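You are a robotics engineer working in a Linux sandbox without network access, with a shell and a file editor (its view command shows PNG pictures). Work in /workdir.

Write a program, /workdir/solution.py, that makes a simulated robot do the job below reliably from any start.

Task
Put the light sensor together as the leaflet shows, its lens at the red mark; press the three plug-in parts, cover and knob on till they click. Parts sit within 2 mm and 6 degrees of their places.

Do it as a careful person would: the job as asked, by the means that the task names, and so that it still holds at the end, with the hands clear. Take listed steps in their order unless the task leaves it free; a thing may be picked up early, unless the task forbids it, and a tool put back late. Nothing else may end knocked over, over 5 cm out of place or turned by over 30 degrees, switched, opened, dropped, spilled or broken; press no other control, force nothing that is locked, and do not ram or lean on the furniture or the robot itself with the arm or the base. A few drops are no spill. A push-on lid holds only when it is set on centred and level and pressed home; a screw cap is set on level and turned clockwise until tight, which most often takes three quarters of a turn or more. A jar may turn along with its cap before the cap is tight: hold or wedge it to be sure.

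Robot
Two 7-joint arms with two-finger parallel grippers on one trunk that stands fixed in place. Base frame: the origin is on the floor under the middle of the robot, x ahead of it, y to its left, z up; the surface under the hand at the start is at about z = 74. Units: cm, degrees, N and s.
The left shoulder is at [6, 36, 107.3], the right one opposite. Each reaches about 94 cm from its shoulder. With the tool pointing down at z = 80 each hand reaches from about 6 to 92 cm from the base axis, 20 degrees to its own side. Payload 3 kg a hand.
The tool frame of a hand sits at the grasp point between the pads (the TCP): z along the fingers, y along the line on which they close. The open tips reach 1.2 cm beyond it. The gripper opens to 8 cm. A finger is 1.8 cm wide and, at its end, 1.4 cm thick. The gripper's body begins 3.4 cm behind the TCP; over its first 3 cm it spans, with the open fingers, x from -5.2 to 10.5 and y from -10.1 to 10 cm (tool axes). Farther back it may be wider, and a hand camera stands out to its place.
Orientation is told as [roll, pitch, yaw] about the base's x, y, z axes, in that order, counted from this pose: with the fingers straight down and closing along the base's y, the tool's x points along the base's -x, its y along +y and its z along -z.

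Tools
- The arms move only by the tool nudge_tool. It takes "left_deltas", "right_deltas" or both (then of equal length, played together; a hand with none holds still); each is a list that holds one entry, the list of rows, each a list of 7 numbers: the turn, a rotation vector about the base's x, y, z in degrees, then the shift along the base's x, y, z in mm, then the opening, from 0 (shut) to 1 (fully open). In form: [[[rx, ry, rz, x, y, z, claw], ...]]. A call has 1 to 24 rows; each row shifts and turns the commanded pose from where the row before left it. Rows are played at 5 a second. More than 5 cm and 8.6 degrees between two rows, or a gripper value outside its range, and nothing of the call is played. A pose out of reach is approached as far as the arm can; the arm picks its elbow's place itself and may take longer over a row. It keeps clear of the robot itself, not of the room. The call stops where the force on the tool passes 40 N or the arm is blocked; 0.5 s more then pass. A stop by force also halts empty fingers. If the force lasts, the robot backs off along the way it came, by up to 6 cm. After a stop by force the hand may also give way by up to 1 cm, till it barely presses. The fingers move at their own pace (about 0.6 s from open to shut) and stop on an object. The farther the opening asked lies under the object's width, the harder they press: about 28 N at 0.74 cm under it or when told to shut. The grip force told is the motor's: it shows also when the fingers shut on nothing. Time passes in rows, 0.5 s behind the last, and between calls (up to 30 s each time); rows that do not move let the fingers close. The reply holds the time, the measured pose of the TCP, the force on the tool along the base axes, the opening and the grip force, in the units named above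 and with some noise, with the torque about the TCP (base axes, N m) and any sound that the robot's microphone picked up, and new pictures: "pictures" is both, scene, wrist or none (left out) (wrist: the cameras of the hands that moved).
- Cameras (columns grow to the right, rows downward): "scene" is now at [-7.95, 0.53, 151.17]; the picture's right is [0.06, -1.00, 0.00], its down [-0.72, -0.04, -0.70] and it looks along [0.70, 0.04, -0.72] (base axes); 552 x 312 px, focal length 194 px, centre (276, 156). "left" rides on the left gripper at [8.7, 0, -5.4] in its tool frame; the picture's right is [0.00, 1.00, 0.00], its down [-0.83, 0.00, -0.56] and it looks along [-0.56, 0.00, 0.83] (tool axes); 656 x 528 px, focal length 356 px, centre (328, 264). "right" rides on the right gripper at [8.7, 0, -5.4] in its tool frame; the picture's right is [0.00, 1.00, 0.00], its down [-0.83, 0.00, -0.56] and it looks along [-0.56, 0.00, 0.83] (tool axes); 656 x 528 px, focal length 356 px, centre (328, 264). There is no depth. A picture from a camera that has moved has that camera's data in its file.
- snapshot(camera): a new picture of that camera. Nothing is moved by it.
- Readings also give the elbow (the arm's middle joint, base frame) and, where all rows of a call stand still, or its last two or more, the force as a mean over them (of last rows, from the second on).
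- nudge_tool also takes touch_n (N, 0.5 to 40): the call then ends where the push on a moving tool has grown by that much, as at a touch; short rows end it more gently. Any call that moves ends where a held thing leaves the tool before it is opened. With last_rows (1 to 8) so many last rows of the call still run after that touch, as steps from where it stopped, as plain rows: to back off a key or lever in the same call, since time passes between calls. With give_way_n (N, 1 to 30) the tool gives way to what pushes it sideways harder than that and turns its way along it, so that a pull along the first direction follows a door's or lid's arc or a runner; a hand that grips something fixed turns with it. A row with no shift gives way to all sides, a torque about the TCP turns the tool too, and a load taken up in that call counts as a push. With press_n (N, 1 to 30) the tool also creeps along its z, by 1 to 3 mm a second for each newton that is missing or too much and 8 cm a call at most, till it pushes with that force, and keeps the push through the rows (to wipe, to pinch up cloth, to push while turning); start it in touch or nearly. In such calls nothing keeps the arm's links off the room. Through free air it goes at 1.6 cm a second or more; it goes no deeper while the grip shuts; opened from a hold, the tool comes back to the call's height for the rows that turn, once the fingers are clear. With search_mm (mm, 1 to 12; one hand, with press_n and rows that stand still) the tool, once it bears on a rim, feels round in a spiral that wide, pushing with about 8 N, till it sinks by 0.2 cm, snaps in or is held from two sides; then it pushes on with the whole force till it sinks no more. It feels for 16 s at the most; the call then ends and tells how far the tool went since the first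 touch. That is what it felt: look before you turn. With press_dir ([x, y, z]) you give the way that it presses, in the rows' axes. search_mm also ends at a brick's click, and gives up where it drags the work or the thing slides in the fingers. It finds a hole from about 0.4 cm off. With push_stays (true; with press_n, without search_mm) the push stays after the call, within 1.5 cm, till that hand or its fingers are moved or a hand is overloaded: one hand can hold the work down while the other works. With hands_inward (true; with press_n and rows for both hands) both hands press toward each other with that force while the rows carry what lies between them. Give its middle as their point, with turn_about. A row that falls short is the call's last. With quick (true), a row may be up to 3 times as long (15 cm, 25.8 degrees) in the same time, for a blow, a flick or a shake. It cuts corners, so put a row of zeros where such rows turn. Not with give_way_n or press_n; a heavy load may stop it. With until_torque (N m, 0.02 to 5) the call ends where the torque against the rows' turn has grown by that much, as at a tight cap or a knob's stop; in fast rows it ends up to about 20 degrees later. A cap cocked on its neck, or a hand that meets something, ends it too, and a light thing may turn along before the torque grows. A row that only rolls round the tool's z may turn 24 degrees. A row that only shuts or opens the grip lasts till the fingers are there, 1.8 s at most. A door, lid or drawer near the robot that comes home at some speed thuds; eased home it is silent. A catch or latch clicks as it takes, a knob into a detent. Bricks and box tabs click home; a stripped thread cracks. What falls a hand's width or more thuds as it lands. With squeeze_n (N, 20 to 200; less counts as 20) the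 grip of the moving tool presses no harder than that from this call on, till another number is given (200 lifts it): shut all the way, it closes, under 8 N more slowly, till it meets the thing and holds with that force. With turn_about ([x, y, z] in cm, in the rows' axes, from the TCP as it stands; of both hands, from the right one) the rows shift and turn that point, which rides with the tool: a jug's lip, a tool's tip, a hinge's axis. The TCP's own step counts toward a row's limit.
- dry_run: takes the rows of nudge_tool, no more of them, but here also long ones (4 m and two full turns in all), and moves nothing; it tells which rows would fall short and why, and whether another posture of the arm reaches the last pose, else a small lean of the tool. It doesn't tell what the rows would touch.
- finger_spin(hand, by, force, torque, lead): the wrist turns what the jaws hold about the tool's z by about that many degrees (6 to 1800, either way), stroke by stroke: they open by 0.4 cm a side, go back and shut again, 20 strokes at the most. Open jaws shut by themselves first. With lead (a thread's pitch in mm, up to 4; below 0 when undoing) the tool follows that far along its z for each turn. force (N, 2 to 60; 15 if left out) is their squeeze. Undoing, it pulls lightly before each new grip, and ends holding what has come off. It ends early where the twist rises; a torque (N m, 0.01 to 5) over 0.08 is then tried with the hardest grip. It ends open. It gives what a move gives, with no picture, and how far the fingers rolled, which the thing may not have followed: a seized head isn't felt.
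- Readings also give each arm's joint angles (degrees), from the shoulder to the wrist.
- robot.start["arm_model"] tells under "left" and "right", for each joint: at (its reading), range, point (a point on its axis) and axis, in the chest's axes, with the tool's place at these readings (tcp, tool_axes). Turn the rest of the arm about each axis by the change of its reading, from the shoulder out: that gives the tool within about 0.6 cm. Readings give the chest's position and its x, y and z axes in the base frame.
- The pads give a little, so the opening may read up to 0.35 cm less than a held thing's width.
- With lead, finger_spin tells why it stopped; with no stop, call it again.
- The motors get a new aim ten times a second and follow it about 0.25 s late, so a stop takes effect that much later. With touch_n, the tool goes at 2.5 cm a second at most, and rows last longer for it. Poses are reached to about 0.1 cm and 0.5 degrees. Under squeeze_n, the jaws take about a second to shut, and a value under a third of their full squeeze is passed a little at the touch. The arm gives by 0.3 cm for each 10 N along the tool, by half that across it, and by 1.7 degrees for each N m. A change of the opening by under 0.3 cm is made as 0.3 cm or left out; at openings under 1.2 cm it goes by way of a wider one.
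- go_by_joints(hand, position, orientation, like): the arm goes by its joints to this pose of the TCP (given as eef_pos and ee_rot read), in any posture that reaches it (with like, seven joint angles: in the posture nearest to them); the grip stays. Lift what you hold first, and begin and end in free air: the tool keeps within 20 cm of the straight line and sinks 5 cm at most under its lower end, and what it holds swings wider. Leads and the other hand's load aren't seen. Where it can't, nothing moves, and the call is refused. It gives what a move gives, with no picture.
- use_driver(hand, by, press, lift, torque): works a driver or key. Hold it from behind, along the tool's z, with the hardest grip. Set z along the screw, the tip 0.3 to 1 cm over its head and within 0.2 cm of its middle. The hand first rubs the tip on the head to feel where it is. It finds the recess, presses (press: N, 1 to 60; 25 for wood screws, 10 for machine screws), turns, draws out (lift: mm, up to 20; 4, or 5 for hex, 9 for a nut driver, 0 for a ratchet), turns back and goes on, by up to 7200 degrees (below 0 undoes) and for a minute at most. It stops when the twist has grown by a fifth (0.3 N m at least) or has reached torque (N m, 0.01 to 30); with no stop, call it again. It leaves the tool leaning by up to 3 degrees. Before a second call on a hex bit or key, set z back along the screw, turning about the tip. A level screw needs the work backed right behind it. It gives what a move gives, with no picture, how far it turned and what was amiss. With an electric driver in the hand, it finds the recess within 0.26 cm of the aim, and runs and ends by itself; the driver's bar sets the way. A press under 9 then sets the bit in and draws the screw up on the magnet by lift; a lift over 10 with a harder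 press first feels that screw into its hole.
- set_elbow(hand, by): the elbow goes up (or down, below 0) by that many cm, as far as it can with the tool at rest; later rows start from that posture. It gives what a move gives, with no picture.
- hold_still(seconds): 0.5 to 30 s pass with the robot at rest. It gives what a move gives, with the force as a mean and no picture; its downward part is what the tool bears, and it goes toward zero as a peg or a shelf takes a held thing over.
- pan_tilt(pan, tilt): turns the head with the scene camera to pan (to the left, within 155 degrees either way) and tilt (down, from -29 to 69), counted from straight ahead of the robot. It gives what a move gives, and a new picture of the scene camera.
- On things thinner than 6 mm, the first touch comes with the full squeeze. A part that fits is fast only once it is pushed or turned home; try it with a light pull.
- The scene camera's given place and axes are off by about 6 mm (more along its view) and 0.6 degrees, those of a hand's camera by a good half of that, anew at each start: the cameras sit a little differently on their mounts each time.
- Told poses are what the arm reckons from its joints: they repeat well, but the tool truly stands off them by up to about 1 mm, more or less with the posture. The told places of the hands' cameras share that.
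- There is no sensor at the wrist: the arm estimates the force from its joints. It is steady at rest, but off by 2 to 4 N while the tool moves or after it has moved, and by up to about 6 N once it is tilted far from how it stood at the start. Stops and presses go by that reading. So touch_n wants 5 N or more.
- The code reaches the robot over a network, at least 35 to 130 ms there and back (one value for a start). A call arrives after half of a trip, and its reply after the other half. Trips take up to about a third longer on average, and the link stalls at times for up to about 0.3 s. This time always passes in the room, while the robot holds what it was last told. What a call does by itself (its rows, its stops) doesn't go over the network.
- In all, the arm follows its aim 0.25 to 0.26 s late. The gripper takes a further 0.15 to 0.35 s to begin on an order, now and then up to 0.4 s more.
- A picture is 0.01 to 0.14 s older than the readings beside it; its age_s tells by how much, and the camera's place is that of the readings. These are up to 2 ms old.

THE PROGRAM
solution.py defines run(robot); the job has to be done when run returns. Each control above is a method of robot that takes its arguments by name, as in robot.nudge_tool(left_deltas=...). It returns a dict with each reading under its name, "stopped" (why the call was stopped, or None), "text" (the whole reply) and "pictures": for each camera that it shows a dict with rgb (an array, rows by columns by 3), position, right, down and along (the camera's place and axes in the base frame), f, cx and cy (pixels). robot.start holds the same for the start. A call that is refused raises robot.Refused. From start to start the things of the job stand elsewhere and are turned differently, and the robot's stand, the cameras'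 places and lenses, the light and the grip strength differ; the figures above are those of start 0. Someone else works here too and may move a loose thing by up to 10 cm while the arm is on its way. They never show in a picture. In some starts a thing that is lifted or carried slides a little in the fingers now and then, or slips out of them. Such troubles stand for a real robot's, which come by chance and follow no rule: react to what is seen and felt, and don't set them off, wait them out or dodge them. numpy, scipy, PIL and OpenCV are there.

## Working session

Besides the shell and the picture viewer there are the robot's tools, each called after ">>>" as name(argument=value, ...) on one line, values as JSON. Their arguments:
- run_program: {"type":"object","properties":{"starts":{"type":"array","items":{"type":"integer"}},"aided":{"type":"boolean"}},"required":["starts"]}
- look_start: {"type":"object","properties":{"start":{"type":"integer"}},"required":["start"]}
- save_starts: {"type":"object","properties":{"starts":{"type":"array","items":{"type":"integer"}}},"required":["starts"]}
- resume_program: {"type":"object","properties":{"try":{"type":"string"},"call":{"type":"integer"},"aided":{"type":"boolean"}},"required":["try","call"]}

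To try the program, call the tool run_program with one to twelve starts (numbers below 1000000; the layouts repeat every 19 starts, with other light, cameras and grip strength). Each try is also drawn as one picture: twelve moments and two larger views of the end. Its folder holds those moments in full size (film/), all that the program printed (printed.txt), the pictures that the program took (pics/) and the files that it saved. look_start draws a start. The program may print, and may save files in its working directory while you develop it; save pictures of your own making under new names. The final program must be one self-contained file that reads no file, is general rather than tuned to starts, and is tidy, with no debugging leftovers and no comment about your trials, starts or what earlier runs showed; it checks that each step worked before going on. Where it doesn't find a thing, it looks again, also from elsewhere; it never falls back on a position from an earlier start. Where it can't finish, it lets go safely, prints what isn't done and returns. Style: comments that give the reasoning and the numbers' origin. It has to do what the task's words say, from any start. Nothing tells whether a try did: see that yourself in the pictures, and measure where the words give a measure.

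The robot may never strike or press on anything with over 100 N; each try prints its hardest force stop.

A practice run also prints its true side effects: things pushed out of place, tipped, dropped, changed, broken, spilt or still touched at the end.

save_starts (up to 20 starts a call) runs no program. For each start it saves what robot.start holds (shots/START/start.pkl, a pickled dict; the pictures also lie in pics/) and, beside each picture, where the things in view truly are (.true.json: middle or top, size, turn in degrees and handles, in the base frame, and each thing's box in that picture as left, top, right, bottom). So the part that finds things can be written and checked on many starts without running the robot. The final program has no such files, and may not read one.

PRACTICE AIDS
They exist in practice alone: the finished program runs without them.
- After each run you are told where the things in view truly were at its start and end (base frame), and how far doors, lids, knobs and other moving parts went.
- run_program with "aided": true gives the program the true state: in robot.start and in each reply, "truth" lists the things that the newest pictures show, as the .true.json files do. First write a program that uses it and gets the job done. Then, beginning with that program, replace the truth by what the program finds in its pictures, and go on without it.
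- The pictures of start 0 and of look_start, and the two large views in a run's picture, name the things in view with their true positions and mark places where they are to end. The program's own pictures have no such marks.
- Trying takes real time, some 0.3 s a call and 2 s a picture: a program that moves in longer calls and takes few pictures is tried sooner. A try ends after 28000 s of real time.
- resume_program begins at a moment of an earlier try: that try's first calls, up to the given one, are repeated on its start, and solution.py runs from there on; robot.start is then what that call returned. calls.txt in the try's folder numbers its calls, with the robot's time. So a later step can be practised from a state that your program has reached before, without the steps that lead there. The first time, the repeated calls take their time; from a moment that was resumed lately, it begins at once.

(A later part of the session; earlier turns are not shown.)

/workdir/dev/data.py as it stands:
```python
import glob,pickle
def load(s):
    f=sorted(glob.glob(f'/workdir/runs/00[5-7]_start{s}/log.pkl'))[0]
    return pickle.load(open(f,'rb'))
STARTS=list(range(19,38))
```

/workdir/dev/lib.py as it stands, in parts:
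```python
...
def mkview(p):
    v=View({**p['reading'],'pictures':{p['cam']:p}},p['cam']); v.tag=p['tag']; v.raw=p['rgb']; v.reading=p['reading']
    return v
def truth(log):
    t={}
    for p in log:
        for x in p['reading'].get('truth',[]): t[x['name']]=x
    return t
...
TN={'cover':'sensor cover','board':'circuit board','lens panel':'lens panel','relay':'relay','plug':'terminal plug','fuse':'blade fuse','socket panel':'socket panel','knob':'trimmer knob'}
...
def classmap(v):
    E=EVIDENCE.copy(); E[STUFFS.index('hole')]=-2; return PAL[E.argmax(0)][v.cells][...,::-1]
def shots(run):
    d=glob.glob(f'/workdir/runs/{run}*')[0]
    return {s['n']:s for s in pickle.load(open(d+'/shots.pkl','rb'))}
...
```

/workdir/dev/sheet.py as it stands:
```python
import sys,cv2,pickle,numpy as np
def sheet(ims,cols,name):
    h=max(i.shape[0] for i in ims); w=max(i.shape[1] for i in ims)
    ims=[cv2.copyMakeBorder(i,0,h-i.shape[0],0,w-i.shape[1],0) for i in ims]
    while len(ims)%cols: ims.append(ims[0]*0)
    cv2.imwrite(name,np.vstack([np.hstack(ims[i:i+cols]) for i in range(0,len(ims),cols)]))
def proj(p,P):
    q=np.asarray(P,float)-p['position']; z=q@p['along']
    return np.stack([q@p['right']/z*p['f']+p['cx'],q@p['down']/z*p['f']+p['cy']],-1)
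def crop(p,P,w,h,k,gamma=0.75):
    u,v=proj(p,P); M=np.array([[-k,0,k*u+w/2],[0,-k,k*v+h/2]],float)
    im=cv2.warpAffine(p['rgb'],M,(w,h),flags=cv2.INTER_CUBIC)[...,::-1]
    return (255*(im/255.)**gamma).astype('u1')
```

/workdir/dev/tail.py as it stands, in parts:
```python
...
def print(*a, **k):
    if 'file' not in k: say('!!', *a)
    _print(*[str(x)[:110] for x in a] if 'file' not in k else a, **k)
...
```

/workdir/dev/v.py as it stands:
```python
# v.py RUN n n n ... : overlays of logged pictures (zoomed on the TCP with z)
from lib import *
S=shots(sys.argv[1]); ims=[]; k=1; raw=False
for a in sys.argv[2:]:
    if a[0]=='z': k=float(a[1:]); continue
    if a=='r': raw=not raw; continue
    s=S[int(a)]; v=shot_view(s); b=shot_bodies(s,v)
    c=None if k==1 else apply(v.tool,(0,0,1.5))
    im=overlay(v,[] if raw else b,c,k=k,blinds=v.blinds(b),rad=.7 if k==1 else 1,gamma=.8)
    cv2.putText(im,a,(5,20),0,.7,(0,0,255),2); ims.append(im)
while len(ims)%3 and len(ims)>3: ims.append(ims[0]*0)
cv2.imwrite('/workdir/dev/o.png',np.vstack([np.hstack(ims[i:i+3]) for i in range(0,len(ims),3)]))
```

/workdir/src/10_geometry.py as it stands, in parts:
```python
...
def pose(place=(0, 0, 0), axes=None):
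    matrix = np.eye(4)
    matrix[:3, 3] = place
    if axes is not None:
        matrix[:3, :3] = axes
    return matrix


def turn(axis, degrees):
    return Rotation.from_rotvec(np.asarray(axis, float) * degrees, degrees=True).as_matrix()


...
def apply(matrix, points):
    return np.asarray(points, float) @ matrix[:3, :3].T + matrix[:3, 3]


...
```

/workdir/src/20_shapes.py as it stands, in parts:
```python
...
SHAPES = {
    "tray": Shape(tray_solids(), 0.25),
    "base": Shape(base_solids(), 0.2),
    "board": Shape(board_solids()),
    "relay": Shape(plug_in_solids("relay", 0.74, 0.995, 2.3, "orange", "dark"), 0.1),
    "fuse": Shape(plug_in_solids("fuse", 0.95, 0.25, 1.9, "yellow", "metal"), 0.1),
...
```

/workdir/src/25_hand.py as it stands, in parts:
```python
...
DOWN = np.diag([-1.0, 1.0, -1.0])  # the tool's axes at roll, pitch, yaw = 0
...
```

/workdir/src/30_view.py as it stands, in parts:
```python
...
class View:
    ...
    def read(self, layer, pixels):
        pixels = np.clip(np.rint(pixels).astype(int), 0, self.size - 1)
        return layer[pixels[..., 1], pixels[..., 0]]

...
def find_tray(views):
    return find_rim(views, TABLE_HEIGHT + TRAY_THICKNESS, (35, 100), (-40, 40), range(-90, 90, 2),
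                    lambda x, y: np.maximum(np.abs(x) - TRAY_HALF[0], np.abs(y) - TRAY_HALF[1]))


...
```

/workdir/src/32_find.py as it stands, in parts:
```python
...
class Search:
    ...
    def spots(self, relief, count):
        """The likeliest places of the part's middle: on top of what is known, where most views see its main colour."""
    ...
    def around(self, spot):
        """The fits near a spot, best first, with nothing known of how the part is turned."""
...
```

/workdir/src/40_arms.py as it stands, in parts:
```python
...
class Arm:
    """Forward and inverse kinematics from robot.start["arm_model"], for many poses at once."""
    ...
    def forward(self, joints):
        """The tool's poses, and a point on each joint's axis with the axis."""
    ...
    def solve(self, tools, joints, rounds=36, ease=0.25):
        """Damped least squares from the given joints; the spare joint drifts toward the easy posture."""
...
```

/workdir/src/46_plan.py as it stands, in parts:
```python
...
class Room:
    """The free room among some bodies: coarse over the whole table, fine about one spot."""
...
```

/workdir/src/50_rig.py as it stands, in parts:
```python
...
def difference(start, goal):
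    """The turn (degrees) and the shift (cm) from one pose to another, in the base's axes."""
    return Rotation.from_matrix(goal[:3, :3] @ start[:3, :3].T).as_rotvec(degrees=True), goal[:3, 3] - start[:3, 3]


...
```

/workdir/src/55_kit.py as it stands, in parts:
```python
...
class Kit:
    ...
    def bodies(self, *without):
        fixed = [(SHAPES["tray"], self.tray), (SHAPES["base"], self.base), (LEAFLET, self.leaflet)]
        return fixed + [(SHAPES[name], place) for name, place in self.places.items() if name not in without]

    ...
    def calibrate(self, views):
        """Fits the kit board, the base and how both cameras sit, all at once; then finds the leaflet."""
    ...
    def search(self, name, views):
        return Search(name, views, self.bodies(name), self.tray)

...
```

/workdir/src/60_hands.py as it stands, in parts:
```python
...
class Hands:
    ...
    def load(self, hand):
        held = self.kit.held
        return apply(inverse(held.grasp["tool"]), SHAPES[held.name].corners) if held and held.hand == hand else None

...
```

View /workdir/dev/o.png

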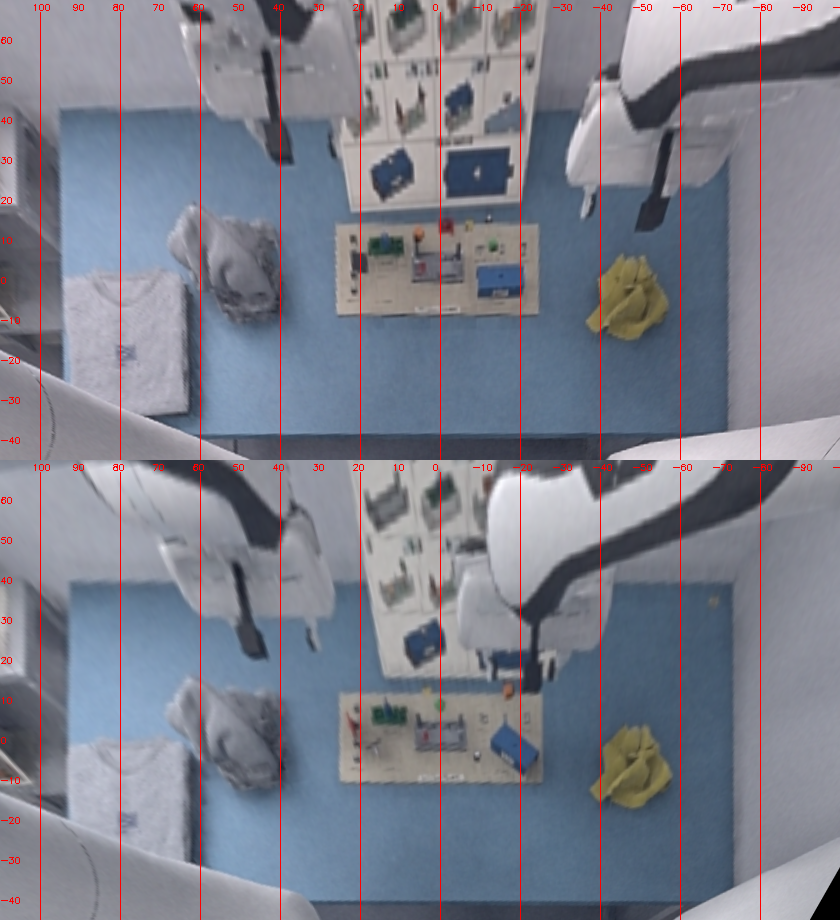

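```bash
cd /workdir && f() { grep -v "stopped in row\|stopped in" runs/012_start$1/log.txt | cut -c1-150 | sed -n "$2"; }; echo == 19; f 19 '26,110p' ; echo == 28; f 28 '2,42p'
```

```text
== 19
 88   CALL go_by_joints stopped (right hand): the force on the tool passed its limit at 40 N (the readings are from after the stop); the commanded pos
 97 refit relay True [76.19  3.73 75.51] t90 0.78/0.72/1.00 0.38/0.46/0.39 
 97 route relay 1.71 left y2.0 c0.23 g0.50 s0.09 > x1.5 c0.27 g0.35 s0.00 t0 H
 97 PICK relay left
110   probe left 1.53 F6 left -0.01 drift [-0.02 -0.04 -0.  ]  [0.2, 0.3, 0.5]
111   grip left 0.00 -> 1.93 28.7N
113   hold relay fit 0.3/0.12/0.35 [ 0.   -0.    0.    0.07 -0.33 -0.22] c0.24
113 route relay 1.65 left y2.0 c0.24 g0.50 s0.09 > x1.5 c0.27 g0.35 s0.00 t0 H
113 HAND_OVER
116   hold relay fit -0.4/-0.12/0.26 [-0.02 -0.01  0.   -0.04  0.27 -0.15] c0.23
127   probe right 0.87 F6 left -0.02 drift [ 0.01 -0.02 -0.04]  [-0.6, -1.5, -0.9]
128   grip right 0.00 -> 1.39 28.7N
134   hold relay fit 2.1/0.71/0.58 [-1.48  0.21 -0.62  7.17 49.26  4.82] cinf
134 route relay None
134 PUT_DOWN
138   probe right 2.20 F6 left -0.02 drift [-0.01 -0.01  0.  ]  [-0.1, 0.1, 0.6]
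149 refit relay False [53.04 -2.26 74.32] t50 0.63/0.23/1.00 0.54/0.30/1.00 
149 find relay [53.05 -3.07 75.08] t1 0.85/0.77/1.00 0.57/0.39/0.49
149 !! relay: the relay isn't where it was
159 refit relay True [53.07 -3.06 75.09] t0 0.80/0.70/1.00 0.56/0.32/0.48 
159 route relay 0.28 left x1.5 c0.11 g0.50 s0.00 > x1.5 c0.11 g0.35 s0.00 t0
159 PICK relay left
174   probe left 1.63 F6 left -0.01 drift [-0.1   0.11 -0.  ]  [-0.3, -0.7, -0.3]
175   grip left 0.00 -> 1.44 29.1N
177   hold relay fit 3.0/0.74/0.68 [-0.08 -0.01 -0.   -0.16 -1.17 -0.25] c0.10
177 route relay 0.27 left x1.5 c0.10 g0.50 s0.00 > x1.5 c0.10 g0.35 s0.00 t1
177 INSERT
180   hold relay fit 3.0/0.74/0.61 [-0.04 -0.01  0.02 -0.08 -0.17 -0.25] c0.10
188   hold relay fit 3.0/0.74/0.61 [-0.03 -0.    0.03 -0.12  0.22 -0.17] c0.10
196   probe left 0.96 F8 left 0.40 drift [ 0.09  0.08 -0.  ] stop [-1.1, 0.6, 1.4]
202   CALL nudge_tool  ['heard: snap']
203   push left way 0.25 True moved [ 0.01  0.03 -0.15] maxF 20.2 [-0.6, 0.1, 2.8]
214 refit relay True [68.98  1.51 76.9 ] t1 0.87/0.65/1.00 0.71/0.28/0.60 [0.06 0.06 1.01]
214 INSTALL fuse
225 refit fuse True [79.1  -8.64 75.02] t90 0.79/0.60/1.00 0.55/0.43/0.47 
225 route fuse 4.35 right x1.9 c1.93 g0.35 s0.09 > x1.9 c0.57 g0.35 s0.00 t15 H
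225 PICK fuse right
236   probe right 0.75 F6 left 0.00 drift [-0.03  0.06 -0.  ]  [0.5, -0.3, 0.8]
237   grip right 0.00 -> 1.8 29.4N
239   hold fuse fit 0.7/0.39/0.40 [-0.02  0.01  0.04  0.29  0.78 -0.12] c0.35
239 PUT_DOWN
242   probe right 2.20 F6 left 0.72 drift [-0.01  0.05  0.  ] stop [0.6, 0.2, -0.3]
256 refit fuse True [67.16 10.06 75.03] t90 0.87/0.63/1.00 0.38/0.39/0.29 
256 route fuse 4.10 left x1.9 c1.49 g0.50 s0.11 > x1.9 c0.57 g0.35 s0.00 t15 H
256 PICK fuse left
263   probe left 0.99 F6 left 0.02 drift [ 0.06  0.02 -0.02]  [-0.2, -0.1, 1.0]
264   grip left 0.00 -> 1.8 28.9N
266   hold fuse fit 0.7/0.51/0.37 [ 0.03 -0.01  0.09 -0.87  0.54  0.36] c1.50
266 route fuse 3.80 left x1.9 c1.50 g0.50 s0.11 > x1.9 c0.57 g0.35 s0.00 t15 H
266 HAND_OVER
269   hold fuse fit 0.5/0.18/0.52 [-0.   -0.02 -0.   -0.86  0.16  0.26] c1.51
280   hold fuse fit 0.4/0.23/0.17 [ 0.   -0.02 -0.   -0.86 -0.05  0.27] c1.53
280 route fuse 3.77 left x1.9 c1.53 g0.35 s0.11 > x1.9 c0.57 g0.35 s0.00 t15 H
280 HAND_OVER
283   hold fuse fit 0.3/0.20/0.10 [ 0.   -0.02 -0.   -0.81  0.03  0.24] c1.53
294   hold fuse fit -0.1/-0.06/0.15 [ 0.   -0.02 -0.   -0.8   0.08  0.24] c1.55
294 route fuse 3.77 left x1.9 c1.55 g0.35 s0.11 > x1.9 c0.57 g0.35 s0.00 t15 H
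294 HAND_OVER
297   hold fuse fit 0.3/0.18/0.10 [ 0.   -0.02 -0.   -0.82 -0.03  0.26] c1.56
308   hold fuse fit 0.4/0.21/0.19 [ 0.   -0.02  0.   -0.83 -0.22  0.26] c1.55
308 route fuse 3.76 left x1.9 c1.55 g0.35 s0.11 > x1.9 c0.57 g0.35 s0.00 t15 H
308 HAND_OVER
311   hold fuse fit 0.3/0.14/0.17 [-0.   -0.02  0.   -0.83  0.    0.26] c1.55
322   hold fuse fit 0.4/0.21/0.12 [ 0.   -0.02  0.   -0.8  -0.09  0.25] c1.55
322 route fuse 3.75 left x1.9 c1.55 g0.35 s0.11 > x1.9 c0.57 g0.35 s0.00 t15 H
322 HAND_OVER
325   hold fuse fit 0.3/0.17/0.13 [ 0.   -0.02 -0.   -0.79  0.03  0.24] c1.57
336   hold fuse fit 0.3/0.17/0.16 [-0.   -0.02 -0.   -0.81  0.16  0.24] c1.57
336 route fuse 3.76 left x1.9 c1.57 g0.35 s0.11 > x1.9 c0.57 g0.35 s0.00 t15 H
336 HAND_OVER
339   hold fuse fit 0.4/0.22/0.11 [-0.   -0.02 -0.   -0.79  0.1   0.24] c1.57
350   hold fuse fit 0.4/0.23/0.14 [ 0.   -0.02  0.   -0.81 -0.38  0.24] c1.57
350 route fuse 3.74 left x1.9 c1.57 g0.35 s0.11 > x1.9 c0.57 g0.35 s0.00 t15 H
350 HAND_OVER
353   hold fuse fit 0.3/0.20/0.12 [ 0.   -0.02 -0.   -0.77  0.03  0.24] c1.58
364   hold fuse fit 0.2/0.05/0.38 [-0.   -0.02 -0.   -0.74  0.1   0.22] c1.57
364 route fuse 3.74 left x1.9 c1.57 g0.35 s0.11 > x1.9 c0.57 g0.35 s0.00 t15 H
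364 HAND_OVER
367   hold fuse fit 0.3/0.12/0.37 [ 0.   -0.02  0.   -0.83 -0.09  0.27] c1.57
378   hold fuse fit 0.4/0.20/0.17 [-0.   -0.02 -0.   -0.74  0.11  0.24] c1.57
378 route fuse 3.75 left x1.9 c1.57 g0.35 s0.11 > x1.9 c0.57 g0.35 s0.00 t15 H
378 HAND_OVER
381   hold fuse fit 0.4/0.22/0.19 [-0.   -0.02 -0.   -0.81  0.07  0.25] c1.56
392   hold fuse fit 0.4/0.23/0.11 [ 0.   -0.02  0.   -0.81 -0.07  0.26] c1.56
392 route fuse 3.76 left x1.9 c1.56 g0.35 s0.11 > x1.9 c0.57 g0.35 s0.00 t15 H
== 28
 30 cal [68.98  4.07 74.77  0.06 -0.08  0.1 ] [ 0.01 -0.    0.01  0.02 -0.02 -0.01] [84.91 10.17 74.09 -0.02  0.   -1.83]
 30 find board [75.48 16.49 76.89] t0 0.63/0.75/1.00 0.37/0.55/0.49
 30 find cover [65.   -7.27 76.1 ] t0 0.58/0.85/1.00 0.52/0.45/0.61
 30 find lens panel [79.12 -0.24 75.3 ] t90 0.71/0.80/1.00 0.70/0.74/1.00
 30 find relay [75.61  8.56 75.51] t91 0.74/0.83/1.00 0.44/0.66/0.50
 30 find plug [ 69.4  -14.91  75.3 ] t90 0.73/0.75/1.00 0.50/0.65/0.62
 30 find fuse [79.71 11.35 75.04] t91 0.70/0.76/1.00 0.34/0.64/0.45
 30 find socket panel [62.97 22.27 75.69] t41 0.66/0.89/1.00 0.64/0.78/0.90
 30 find knob [73.9   4.96 75.44] t0 0.56/0.84/1.00 -0.03/0.37/-0.03
 30 INSTALL board
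 41 refit board True [75.47 16.49 76.89] t0 0.69/0.71/1.00 0.43/0.49/0.50 
 41 route board 0.28 left y1.4 c0.12 g0.50 s0.00 > y1.4 c0.12 g0.35 s0.00 t0
 41 PICK board left
 53   probe left 3.39 F6 left 0.02 drift [0.04 0.01 0.  ]  [1.6, 0.2, 0.4]
 54   grip left 0.00 -> 1.34 23.4N
 56   hold board fit 13.2/0.64/0.61 [ 0.03  0.01  0.    0.15 -0.3   0.09] c0.12
 56 route board 0.28 left y1.4 c0.12 g0.50 s0.00 > y1.4 c0.12 g0.35 s0.00 t0
 56 INSERT
 59   hold board fit 9.4/0.45/0.57 [-0.01  0.01 -0.    0.13  0.1   0.11] c0.12
 67   hold board fit 9.8/0.47/0.60 [-0.03  0.    0.03  0.14 -0.05  0.1 ] c0.12
 75   probe left 1.02 F8 left 0.22 drift [ 0.04  0.04 -0.  ]  [0.1, 0.2, 2.4]
 87 refit board True [69.01  4.07 77.68] t0 0.64/0.62/1.00 0.45/0.34/0.51 [0.03 0.05 0.26]
 87 INSTALL relay
 97 refit relay True [75.62  8.56 75.52] t90 0.74/0.79/1.00 0.56/0.34/0.48 
 97 route relay 2.46 left y2.0 c0.29 g0.35 s0.00 > x1.5 c0.27 g0.35 s0.00 t15 H
 97 PICK relay left
 97 !! relay: the left arm can't reach there
106 refit relay True [75.61  8.55 75.51] t90 0.81/0.81/1.00 0.57/0.30/0.42 
106 route relay 2.39 left y2.0 c0.21 g0.35 s0.00 > x1.5 c0.27 g0.35 s0.00 t15 H
106 PICK relay left
106 !! relay: the left arm can't reach there
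116 refit relay True [75.62  8.56 75.52] t90 0.75/0.78/1.00 0.52/0.31/0.43 
116 route relay 2.47 left y2.0 c0.29 g0.35 s0.00 > x1.5 c0.27 g0.35 s0.00 t15 H
116 PICK relay left
116 !! relay: the left arm can't reach there
125 refit relay True [75.61  8.55 75.51] t90 0.77/0.81/1.00 0.38/0.56/0.39 
125 route relay 2.39 left y2.0 c0.21 g0.35 s0.00 > x1.5 c0.27 g0.35 s0.00 t15 H
125 PICK relay left
125 !! relay: the left arm can't reach there
135 refit relay True [75.62  8.56 75.52] t90 0.75/0.78/1.00 0.55/0.33/0.48 
135 route relay 2.39 left y2.0 c0.21 g0.35 s0.00 > x1.5 c0.27 g0.35 s0.00 t15 H
```

```bash
cd /workdir && f() { grep -v "stopped in row\|stopped in" runs/012_start$1/log.txt | cut -c1-130 | sed -n "$2"; }; echo == 37; f 37 '2,36p;62,112p'; echo == 32; f 32 '3,11p;24,45p'; cd dev; python v.py 012_start19 z3 116 122 124 134 r 124 134
```

```text
== 37
 30 cal [63.99 -0.95 74.79 -0.02  0.01  0.02] [ 0.01 -0.01  0.01  0.05 -0.09 -0.  ] [81.51  1.53 74.08  0.01  0.    3.45]
 30 find board [68.51 11.56 77.7 ] t0 0.63/0.70/1.00 0.42/0.50/0.56
 30 find cover [ 59.09 -19.5   76.12] t0 0.44/0.75/1.00 0.34/0.41/0.55
 30 find lens panel [62.09 15.96 75.3 ] t90 0.62/0.82/1.00 0.63/0.75/0.95
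 30 find relay [71.93  0.46 75.52] t90 0.79/0.76/1.00 0.43/0.32/0.36
 30 find plug [68.43 -9.12 75.32] t90 0.70/0.80/1.00 0.41/0.61/0.49
 30 find fuse [ 72.08 -15.5   75.04] t92 0.80/0.79/1.00 0.36/0.63/0.38
 30 find socket panel [78.63 19.79 75.  ] t141 -0.64/0.23/1.00 -0.60/0.26/1.01
 30 find knob [61.79  7.95 75.46] t0 -0.66/0.25/1.00 -0.75/0.25/1.26
 30 INSTALL board
 42 refit board True [68.5  11.55 77.7 ] t0 0.67/0.63/1.00 0.48/0.45/0.57 
 42 route board 0.28 left x1.4 c0.12 g0.50 s0.00 > x1.4 c0.12 g0.35 s0.00 t0
 42 PICK board left
 54   probe left 3.44 F6 left -0.03 drift [0. 0. 0.]  [0.2, -2.9, 0.9]
 55   grip left 0.00 -> 1.33 32.1N
 57 PUT_DOWN
 60   probe left 2.20 F6 left 2.20 drift [ 0.01 -0.16  0.  ] stop [-1.5, -2.0, 2.7]
 62 !! board: the board isn't in the left hand as it was taken
 71 refit board True [46.03 11.63 76.09] t0 0.70/0.53/1.00 0.38/0.29/0.43 
 71 route board 0.29 right x1.4 c0.12 g0.50 s0.00 > x1.4 c0.12 g0.35 s0.00 t0
 71 PICK board right
 86   probe right 3.48 F6 left 0.25 drift [ 0.02  0.07 -0.  ]  [-0.4, -0.5, 3.7]
 87 !! board: the fingers met something 0.2 cm short of the board
100 refit board True [46.03 11.63 76.08] t0 0.66/0.62/1.00 0.45/0.40/0.55 
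100 route board 0.29 right x1.4 c0.12 g0.50 s0.00 > x1.4 c0.12 g0.35 s0.00 t0
100 PICK board right
115   probe right 3.40 F6 left 0.23 drift [ 0.01  0.07 -0.  ] stop [0.0, -0.4, 0.9]
116 !! board: the fingers met something 0.2 cm short of the board
129 refit board True [46.03 11.63 76.08] t0 0.66/0.61/1.00 0.45/0.40/0.56 
129 route board 0.29 right x1.4 c0.12 g0.50 s0.00 > x1.4 c0.12 g0.35 s0.00 t0
129 PICK board right
144   probe right 3.43 F6 left 0.23 drift [-0.04  0.02 -0.  ] stop [0.2, -0.4, 1.7]
145 !! board: the fingers met something 0.2 cm short of the board
158 refit board True [46.03 11.63 76.09] t0 0.66/0.62/1.00 0.44/0.42/0.56 
158 route board 0.29 right x1.4 c0.12 g0.50 s0.00 > x1.4 c0.12 g0.35 s0.00 t0
281 INSTALL relay
282   CALL nudge_tool  ['right hand out of reach, approached as far as the arm can: row 20 (row 20: joint 7 at its end (1 is at th
292 refit relay True [71.93  0.47 75.52] t90 0.79/0.82/1.00 0.38/0.51/0.37 
292 route relay 1.76 left y2.0 c0.23 g0.50 s0.08 > x1.5 c0.19 g0.35 s0.00 t15 H
292 PICK relay left
304   probe left 1.55 F6 left 0.03 drift [-0.12 -0.04  0.03]  [1.9, -0.6, 2.6]
305   grip left 0.00 -> 2.48 0.1N
307 !! relay: the fingers didn't close on the relay as planned
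316 refit relay True [71.79  0.56 75.52] t90 0.80/0.80/1.00 0.38/0.48/0.36 
316 route relay 1.76 left y2.0 c0.23 g0.50 s0.08 > x1.5 c0.19 g0.35 s0.00 t15 H
316 PICK relay left
328   probe left 1.49 F6 left 0.07 drift [-0.01  0.    0.  ]  [0.6, -0.7, 1.2]
329   grip left 0.00 -> 1.9 32.2N
331   hold relay fit 1.0/0.34/0.35 [-0.04 -0.    0.04 -0.22  0.66  0.06] c0.22
331 route relay 1.67 left y2.0 c0.22 g0.50 s0.08 > x1.5 c0.27 g0.35 s0.00 t0 H
331 HAND_OVER
334   hold relay fit -0.5/-0.15/0.37 [-0.01 -0.    0.01 -0.08 -0.58  0.01] c0.22
351   probe right 0.85 F6 left 0.01 drift [-0.02  0.01  0.03]  [1.4, 0.4, 3.8]
352   grip right 0.00 -> 1.39 32.5N
358   hold relay fit 1.8/0.60/0.56 [-0.    0.01  0.03  0.12  0.5   0.02] c0.25
358 route relay 0.41 right x1.5 c0.25 g0.35 s0.00 > x1.5 c0.25 g0.35 s0.00 t1
358 INSERT
362   hold relay fit 3.1/0.82/0.47 [  0.72   0.06  -0.41   0.8  -17.19  -3.64] c1.86
370   hold relay fit 0.4/0.22/0.72 [ 0.3   0.03  0.5   1.84 -8.34  2.33] c0.28
378   probe right 1.03 F8 left 0.85 drift [ 0.05  0.05 -0.  ] stop [1.7, -0.1, 0.9]
386   hold relay fit 0.0/0.03/0.51 [-0.01 -0.    0.01 -0.03  0.28 -0.03] c0.28
390   probe right 0.97 F8 left 0.82 drift [-0.01  0.04  0.  ] stop [2.1, -0.2, 1.2]
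392   probe right 0.10 F6 left 0.06 drift [ 0.    0.02 -0.  ]  [1.9, 0.7, 1.3]
400   hold relay fit -0.0/-0.02/0.60 [-0.04 -0.    0.02 -0.02  1.12 -0.03] c0.26
403   probe right 0.94 F8 left 0.90 drift [-0.02  0.03  0.  ] stop [1.0, 0.5, 1.6]
405   probe right 0.10 F6 left 0.02 drift [-0.01 -0.01  0.  ]  [1.6, -1.1, 1.2]
406 !! relay: the relay doesn't go in
407   hold relay fit 0.3/0.18/0.37 [-0.06 -0.   -0.   -0.03  1.58 -0.07] c0.26
407 route relay 0.90 right x1.5 c0.26 g0.35 s0.00 > x1.5 c0.26 g0.35 s0.00 t22
407 INSERT
410   hold relay fit 3.3/0.76/0.53 [ -0.14  -0.47  -0.97 -11.92  16.78  -5.28] cinf
418   hold relay fit 1.4/0.61/0.33 [-0.02  0.07  0.06  0.19 -1.85  1.13] cinf
426   probe right 1.01 F8 left 0.32 drift [-0.03  0.04  0.  ]  [-0.5, -0.1, 6.4]
436   push right way 0.17 False moved [ 0.14  0.11 -0.22] maxF 33.5 [1.4, 2.5, 7.3]
449 refit relay True [63.86  0.88 77.52] t1 0.80/0.74/1.00 0.66/0.36/0.54 [0.67 0.66 1.96]
449 route relay 0.34 right x1.5 c0.11 g0.50 s0.00 > x1.5 c0.11 g0.35 s0.00 t0
449 PICK relay right
463   probe right 1.63 F6 left -0.08 drift [-0.06  0.05 -0.  ]  [0.9, -1.4, -1.1]
464   grip right 0.00 -> 1.43 32.5N
466   hold relay fit 2.7/0.67/0.69 [ 0.03  0.    0.05  0.02 -1.42  0.02] c0.10
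466 route relay 0.33 right x1.5 c0.10 g0.50 s0.00 > x1.5 c0.10 g0.35 s0.00 t1
466 INSERT
469   hold relay fit 2.7/0.69/0.71 [-0.01  0.    0.    0.12  0.04  0.01] c0.10
477   hold relay fit 1.1/0.58/0.42 [  1.02  -0.06  -0.11   6.13 -12.88   3.43] c0.16
485   probe right 0.98 F8 left 0.93 drift [-0.04  0.04  0.  ] stop [1.0, 2.7, 0.9]
493   hold relay fit 0.3/0.40/0.62 [  1.38   0.33   0.23   0.2  -20.29  13.87] cinf
== 32
 30 find board [78.55 11.58 77.72] t0 0.63/0.70/1.00 0.44/0.48/0.56
 30 find cover [ 72.61 -13.95  76.09] t0 0.58/0.82/1.00 0.53/0.43/0.65
 30 find lens panel [78.56 20.03 76.55] t2 0.81/0.74/1.00 0.77/0.64/0.88
 30 find relay [ 81.13 -17.04  75.48] t90 0.72/0.75/1.00 0.51/0.61/0.60
 30 find plug [ 76.12 -20.41  75.28] t90 0.72/0.74/1.00 0.55/0.61/0.64
 30 find fuse [84.61  8.37 75.06] t90 0.69/0.80/1.00 0.34/0.66/0.44
 30 find socket panel [71.2  12.63 75.77] t139 0.45/0.80/1.00 0.47/0.81/0.95
 30 find knob [79.84 -5.74 75.44] t0 -0.65/0.30/1.00 -0.67/0.26/1.01
 30 INSTALL board
 80 INSTALL relay
 89 refit relay True [ 81.13 -17.03  75.51] t90 0.69/0.71/1.00 0.48/0.48/0.57 
 89 route relay 2.10 right y1.5 c0.86 g0.50 s0.00 > x1.5 c0.14 g0.35 s0.00 t0 H
 89 PICK relay right
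102   probe right 1.47 F6 left -0.05 drift [-0.02 -0.02  0.  ]  [-0.1, -1.8, -1.1]
103   grip right 0.00 -> 1.43 26.8N
105   hold relay fit 1.8/0.59/0.77 [ 0.02  0.01  0.03  0.19  0.39 -0.76] c0.76
105 route relay 1.93 right y1.5 c0.76 g0.50 s0.00 > x1.5 c0.14 g0.35 s0.00 t0 H
105 HAND_OVER
108   hold relay fit 1.3/0.41/0.73 [-0.01  0.    0.02  0.27 -0.74 -0.58] c0.72
125   probe left 1.38 F6 left -0.12 drift [-0.04 -0.02  0.03]  [-1.2, 0.8, -0.7]
126   grip left 0.00 -> 1.43 26.8N
131   hold relay fit 3.0/0.74/0.77 [ 0.03  0.01  0.03  0.72 -2.78 -0.3 ] c0.12
131 route relay 0.29 left x1.5 c0.12 g0.35 s0.00 > x1.5 c0.12 g0.35 s0.00 t3
131 INSERT
134   hold relay fit 3.3/0.83/0.73 [-0.03 -0.    0.02  0.25  0.33 -0.34] c0.12
142   hold relay fit 3.2/0.79/0.70 [-0.03 -0.    0.03  0.19  0.06 -0.34] c0.12
144   probe left 0.95 F8 left 0.38 drift [ 0.03  0.04 -0.  ] stop [1.4, 0.1, 0.6]
150   CALL nudge_tool  ['heard: snap']
151   push left way 0.23 True moved [-0.05  0.06 -0.11] maxF 17.0 [2.2, -1.5, 0.8]
170 !! Not done: relay
173 Traceback (most recent call last):
```

View /workdir/dev/o.png

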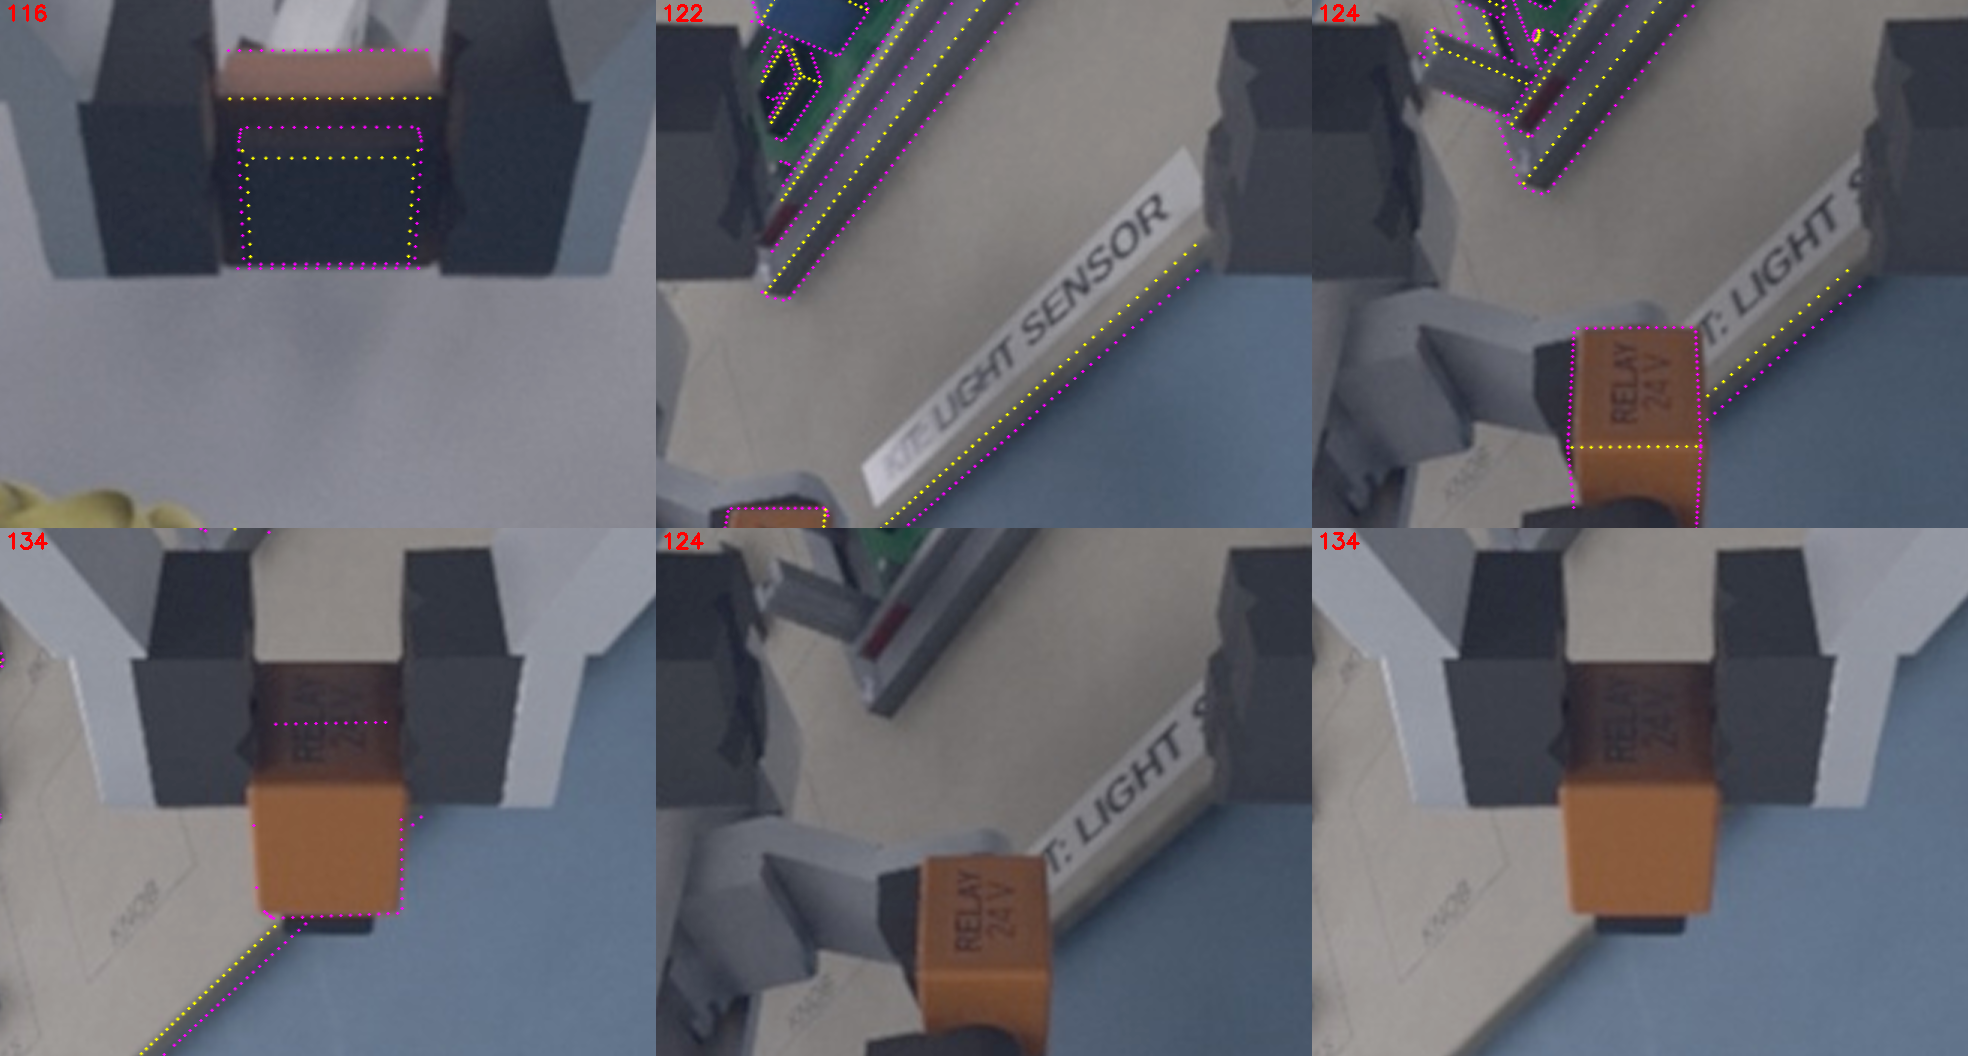

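```bash
cd /workdir && sed -n '/ 55 /,/ 62 /p' runs/012_start37/log.txt | cut -c1-260; sed -n '/ 304 /,/ 307 /p' runs/012_start37/log.txt | cut -c1-260; grep -n "^30[3-7] " runs/012_start37/calls.txt;  grep -n "^5[4-9] " runs/012_start37/calls.txt; grep -c . runs/012_start37/log.txt; sed -n '37,61p' runs/012_start37/log.txt | cut -c1-200 | tail -12
```

```text
 55   grip left 0.00 -> 1.33 32.1N
 57 PUT_DOWN
 60   probe left 2.20 F6 left 2.20 drift [ 0.01 -0.16  0.  ] stop [-1.5, -2.0, 2.7]
 62 !! board: the board isn't in the left hand as it was taken
303:303 640.9 s nudge_tool
304:304 643.6 s nudge_tool
305:305 644.6 s nudge_tool
306:306 646.1 s nudge_tool
307:307 647.7 s nudge_tool
54:54 135.1 s nudge_tool
55:55 136.9 s nudge_tool
56:56 138.2 s nudge_tool
57:57 139.2 s nudge_tool
58:58 139.6 s dry_run
59:59 142.6 s nudge_tool
227
237 refit board True [46.03 11.63 76.08] t0 0.64/0.60/1.00 0.44/0.38/0.55 
237 route board 0.29 right x1.4 c0.12 g0.50 s0.00 > x1.4 c0.12 g0.35 s0.00 t0
237 PICK board right
252   probe right 3.44 F6 left 0.19 drift [0.06 0.08 0.  ]  [-1.4, -3.0, 3.7]
253   grip right 0.00 -> 1.31 32.4N
255   hold board fit 8.4/0.50/0.65 [-0.06 -0.   -0.04 -0.54  0.16 -0.21] c0.14
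255 route board 0.30 right x1.4 c0.14 g0.50 s0.00 > x1.4 c0.14 g0.35 s0.00 t1
255 INSERT
258   hold board fit 10.2/0.60/0.64 [-0.   -0.   -0.   -0.48 -0.09 -0.11] c0.14
262   hold board fit 9.1/0.56/0.33 [-0.01 -0.01  0.   -0.24 -0.01  0.11] c0.14
270   probe right 1.08 F8 left 0.20 drift [-0.01  0.04  0.  ] stop [0.3, -0.1, 0.7]
281 refit board True [63.94 -0.94 77.69] t0 0.65/0.63/1.00 0.38/0.39/0.44 [0.06 0.04 0.24]
```

```bash
cd /workdir/dev && python v.py 012_start37 z3 358 362 370 57 z1 82 477; python - <<'EOF'
from lib import *
S=shots('012_start37')
for n in (57,62,82,): 
    if n in S: print(n,{k:v for k,v in S[n]['reading'].items() if 'grip' in k or 'eef' in k}, S[n]['slack'])
print(list(S)[:20])
EOF
```

```text
57 {'left_eef_pos': [68.5, 11.62, 79.88], 'left_grip_width': 0.48, 'left_grip_force': 31.8, 'right_eef_pos': [63.0, -58.0, 98.97], 'right_grip_width': 8.01, 'right_grip_force': 0.1} [-0.046 -0.054  0.041  0.001  0.001  0.001]
[35, 39, 42, 45, 57, 65, 68, 71, 77, 93, 97, 100, 106, 122, 126, 129, 135, 151, 155, 158]Traceback (most recent call last):
  File "/workdir/dev/v.py", line 7, in <module>
    s=S[int(a)]; v=shot_view(s); b=shot_bodies(s,v)
      ~^^^^^^^^
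KeyError: 82
```

```bash
cd /workdir/dev && python v.py 012_start37 z3 358 362 370 57 477 z1 77
```

```text
(no output)
```

View /workdir/dev/o.png

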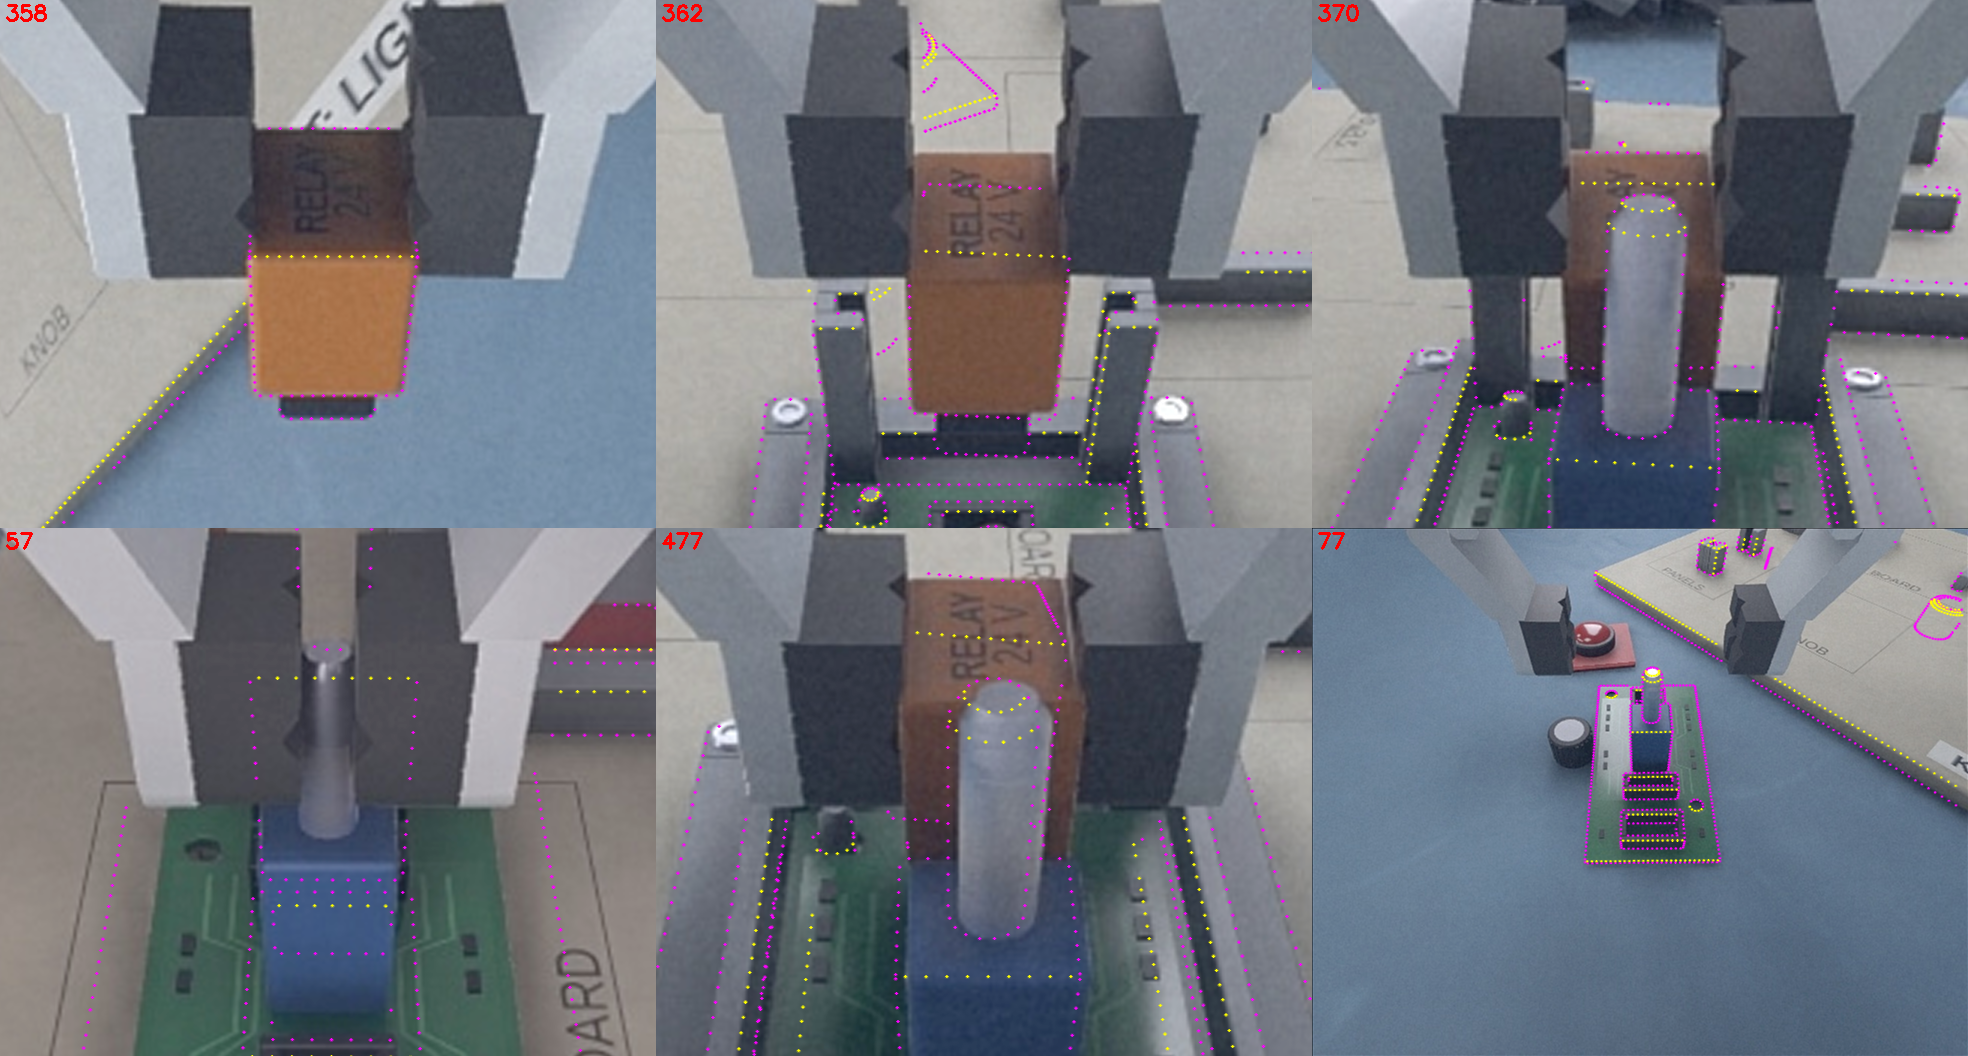

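```bash
cd /workdir && grep -E "^30[4-7] " runs/012_start37/log.txt | cut -c1-330; cd dev; python - <<'EOF'
from lib import *
np.set_printoptions(precision=0)
st=pickle.load(open('/workdir/shots/1/start.pkl','rb')); arm=Arm(st,'left')
obs=[[26,44,5,82,-4,54,32],[37,44,-9,82,8,55,106],[18,45,16,82,-13,55,-23],[27,75,23,28,-23,79,-92],[8,19,8,125,-4,36,-11],[-13,4,-9,126,1,50,-23],[24,44,7,82,-6,55,33]]
arm.low[3]=6
j=np.array([-10,4,-12,126,1,50,-23.]); T0=arm.forward(j)[0][0]
for (P,yaw),o in zip((((69,0,88),0),((69,0,88),80),((69,0,88),-60),((74,-10,88),-140),((60,20,88),-30),((56,56,99),0),((69,0,88),0)),obs):
    T=pose(P,turn(Z,yaw)@DOWN); sp,sh=difference(T0,T); n=25; t0=time.time()
    for t in np.linspace(0,1,n):
        j=arm.solve(pose(T0[:3,3]+t*sh,turn(sp,t)@T0[:3,:3])[None],[j],3,0)[0][0]
    print(j,j-o,round(time.time()-t0,2)); T0=T
EOF
```

```text
304   probe left 1.55 F6 left 0.03 drift [-0.12 -0.04  0.03]  [1.9, -0.6, 2.6]
305   CALL nudge_tool stopped in row 1 (left hand): the force on the tool passed its limit at 40 N (the readings are from after the stop); the commanded pose is now the mea []
305   grip left 0.00 -> 2.48 0.1N
307 !! relay: the fingers didn't close on the relay as planned
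[26. 44.  6. 82. -5. 54. 32.] [-0. -0.  1.  0. -1.  0.  0.] 0.02
[ 36.  44.  -9.  82.   7.  55. 106.] [-1.  0.  0. -0. -1. -0. -0.] 0.02
[ 17.  45.  16.  82. -14.  55. -23.] [-1. -0.  0. -0. -1.  0.  0.] 0.02
[  27.   64.   15.   46.  -14.   70. -101.] [ -0. -11.  -8.  18.   9.  -9.  -9.] 0.02
[ 24.  19.  -7. 125.   4.  37. -16.] [ 16.  -0. -15.  -0.   8.   1.  -5.] 0.02
[  4.   4. -26. 126.   3.  50. -24.] [ 17.   0. -17.   0.   2.  -0.  -1.] 0.02
[34. 44. -6. 82.  5. 54. 27.] [ 10.  -0. -13.   0.  11.  -1.  -6.] 0.02
```

```bash
cd /workdir && cat > dev/t11.py <<'EOF'
exec(open('/workdir/dev/lib.py').read())
ims=[]
for s in [int(a) for a in sys.argv[1:]]:
    log=load(s); tr=truth(log); vs=[mkview(p) for p in log if p['tag']=='survey']
    k=Kit(find_tray([mkview(p) for p in log[:3]])[1]); k.calibrate(vs)
    S=k.search('cover',vs); print(s,tr[TN['cover']]['centre'],tr[TN['cover']].get('tilt'))
    for sp in S.spots(Room(k,k.bodies()).coarse,5):
        f=S.around(sp)[0]; print(sp,apply(f.place,SHAPES['cover'].middle),np.array(f[1:]))
    ims.append(np.hstack([cv2.resize(np.vstack([v.raw,classmap(v)])[...,::-1],None,fx=.4,fy=.4) for v in vs[1::2]+vs[:1]]))
cv2.imwrite('/workdir/dev/o.png',np.vstack(ims))
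EOF
OMP_NUM_THREADS=1 python dev/t11.py 30 36
```

```text
30 [64.3, -21.2, 76.1] 0
[ 63.879 -23.282  76.062] [ 64.221 -22.288  76.556] [99.433  0.395  0.215]
[ 63.923 -23.056  76.093] [ 64.202 -22.327  76.524] [104.237   0.397   0.206]
36 [59.9, -9.9, 76.1] 0
[ 59.767 -10.205  76.419] [59.867 -9.928 77.139] [106.296   0.384   0.203]
[ 59.704 -10.288  76.407] [60.03  -9.913 76.73 ] [103.755   0.351   0.272]
```

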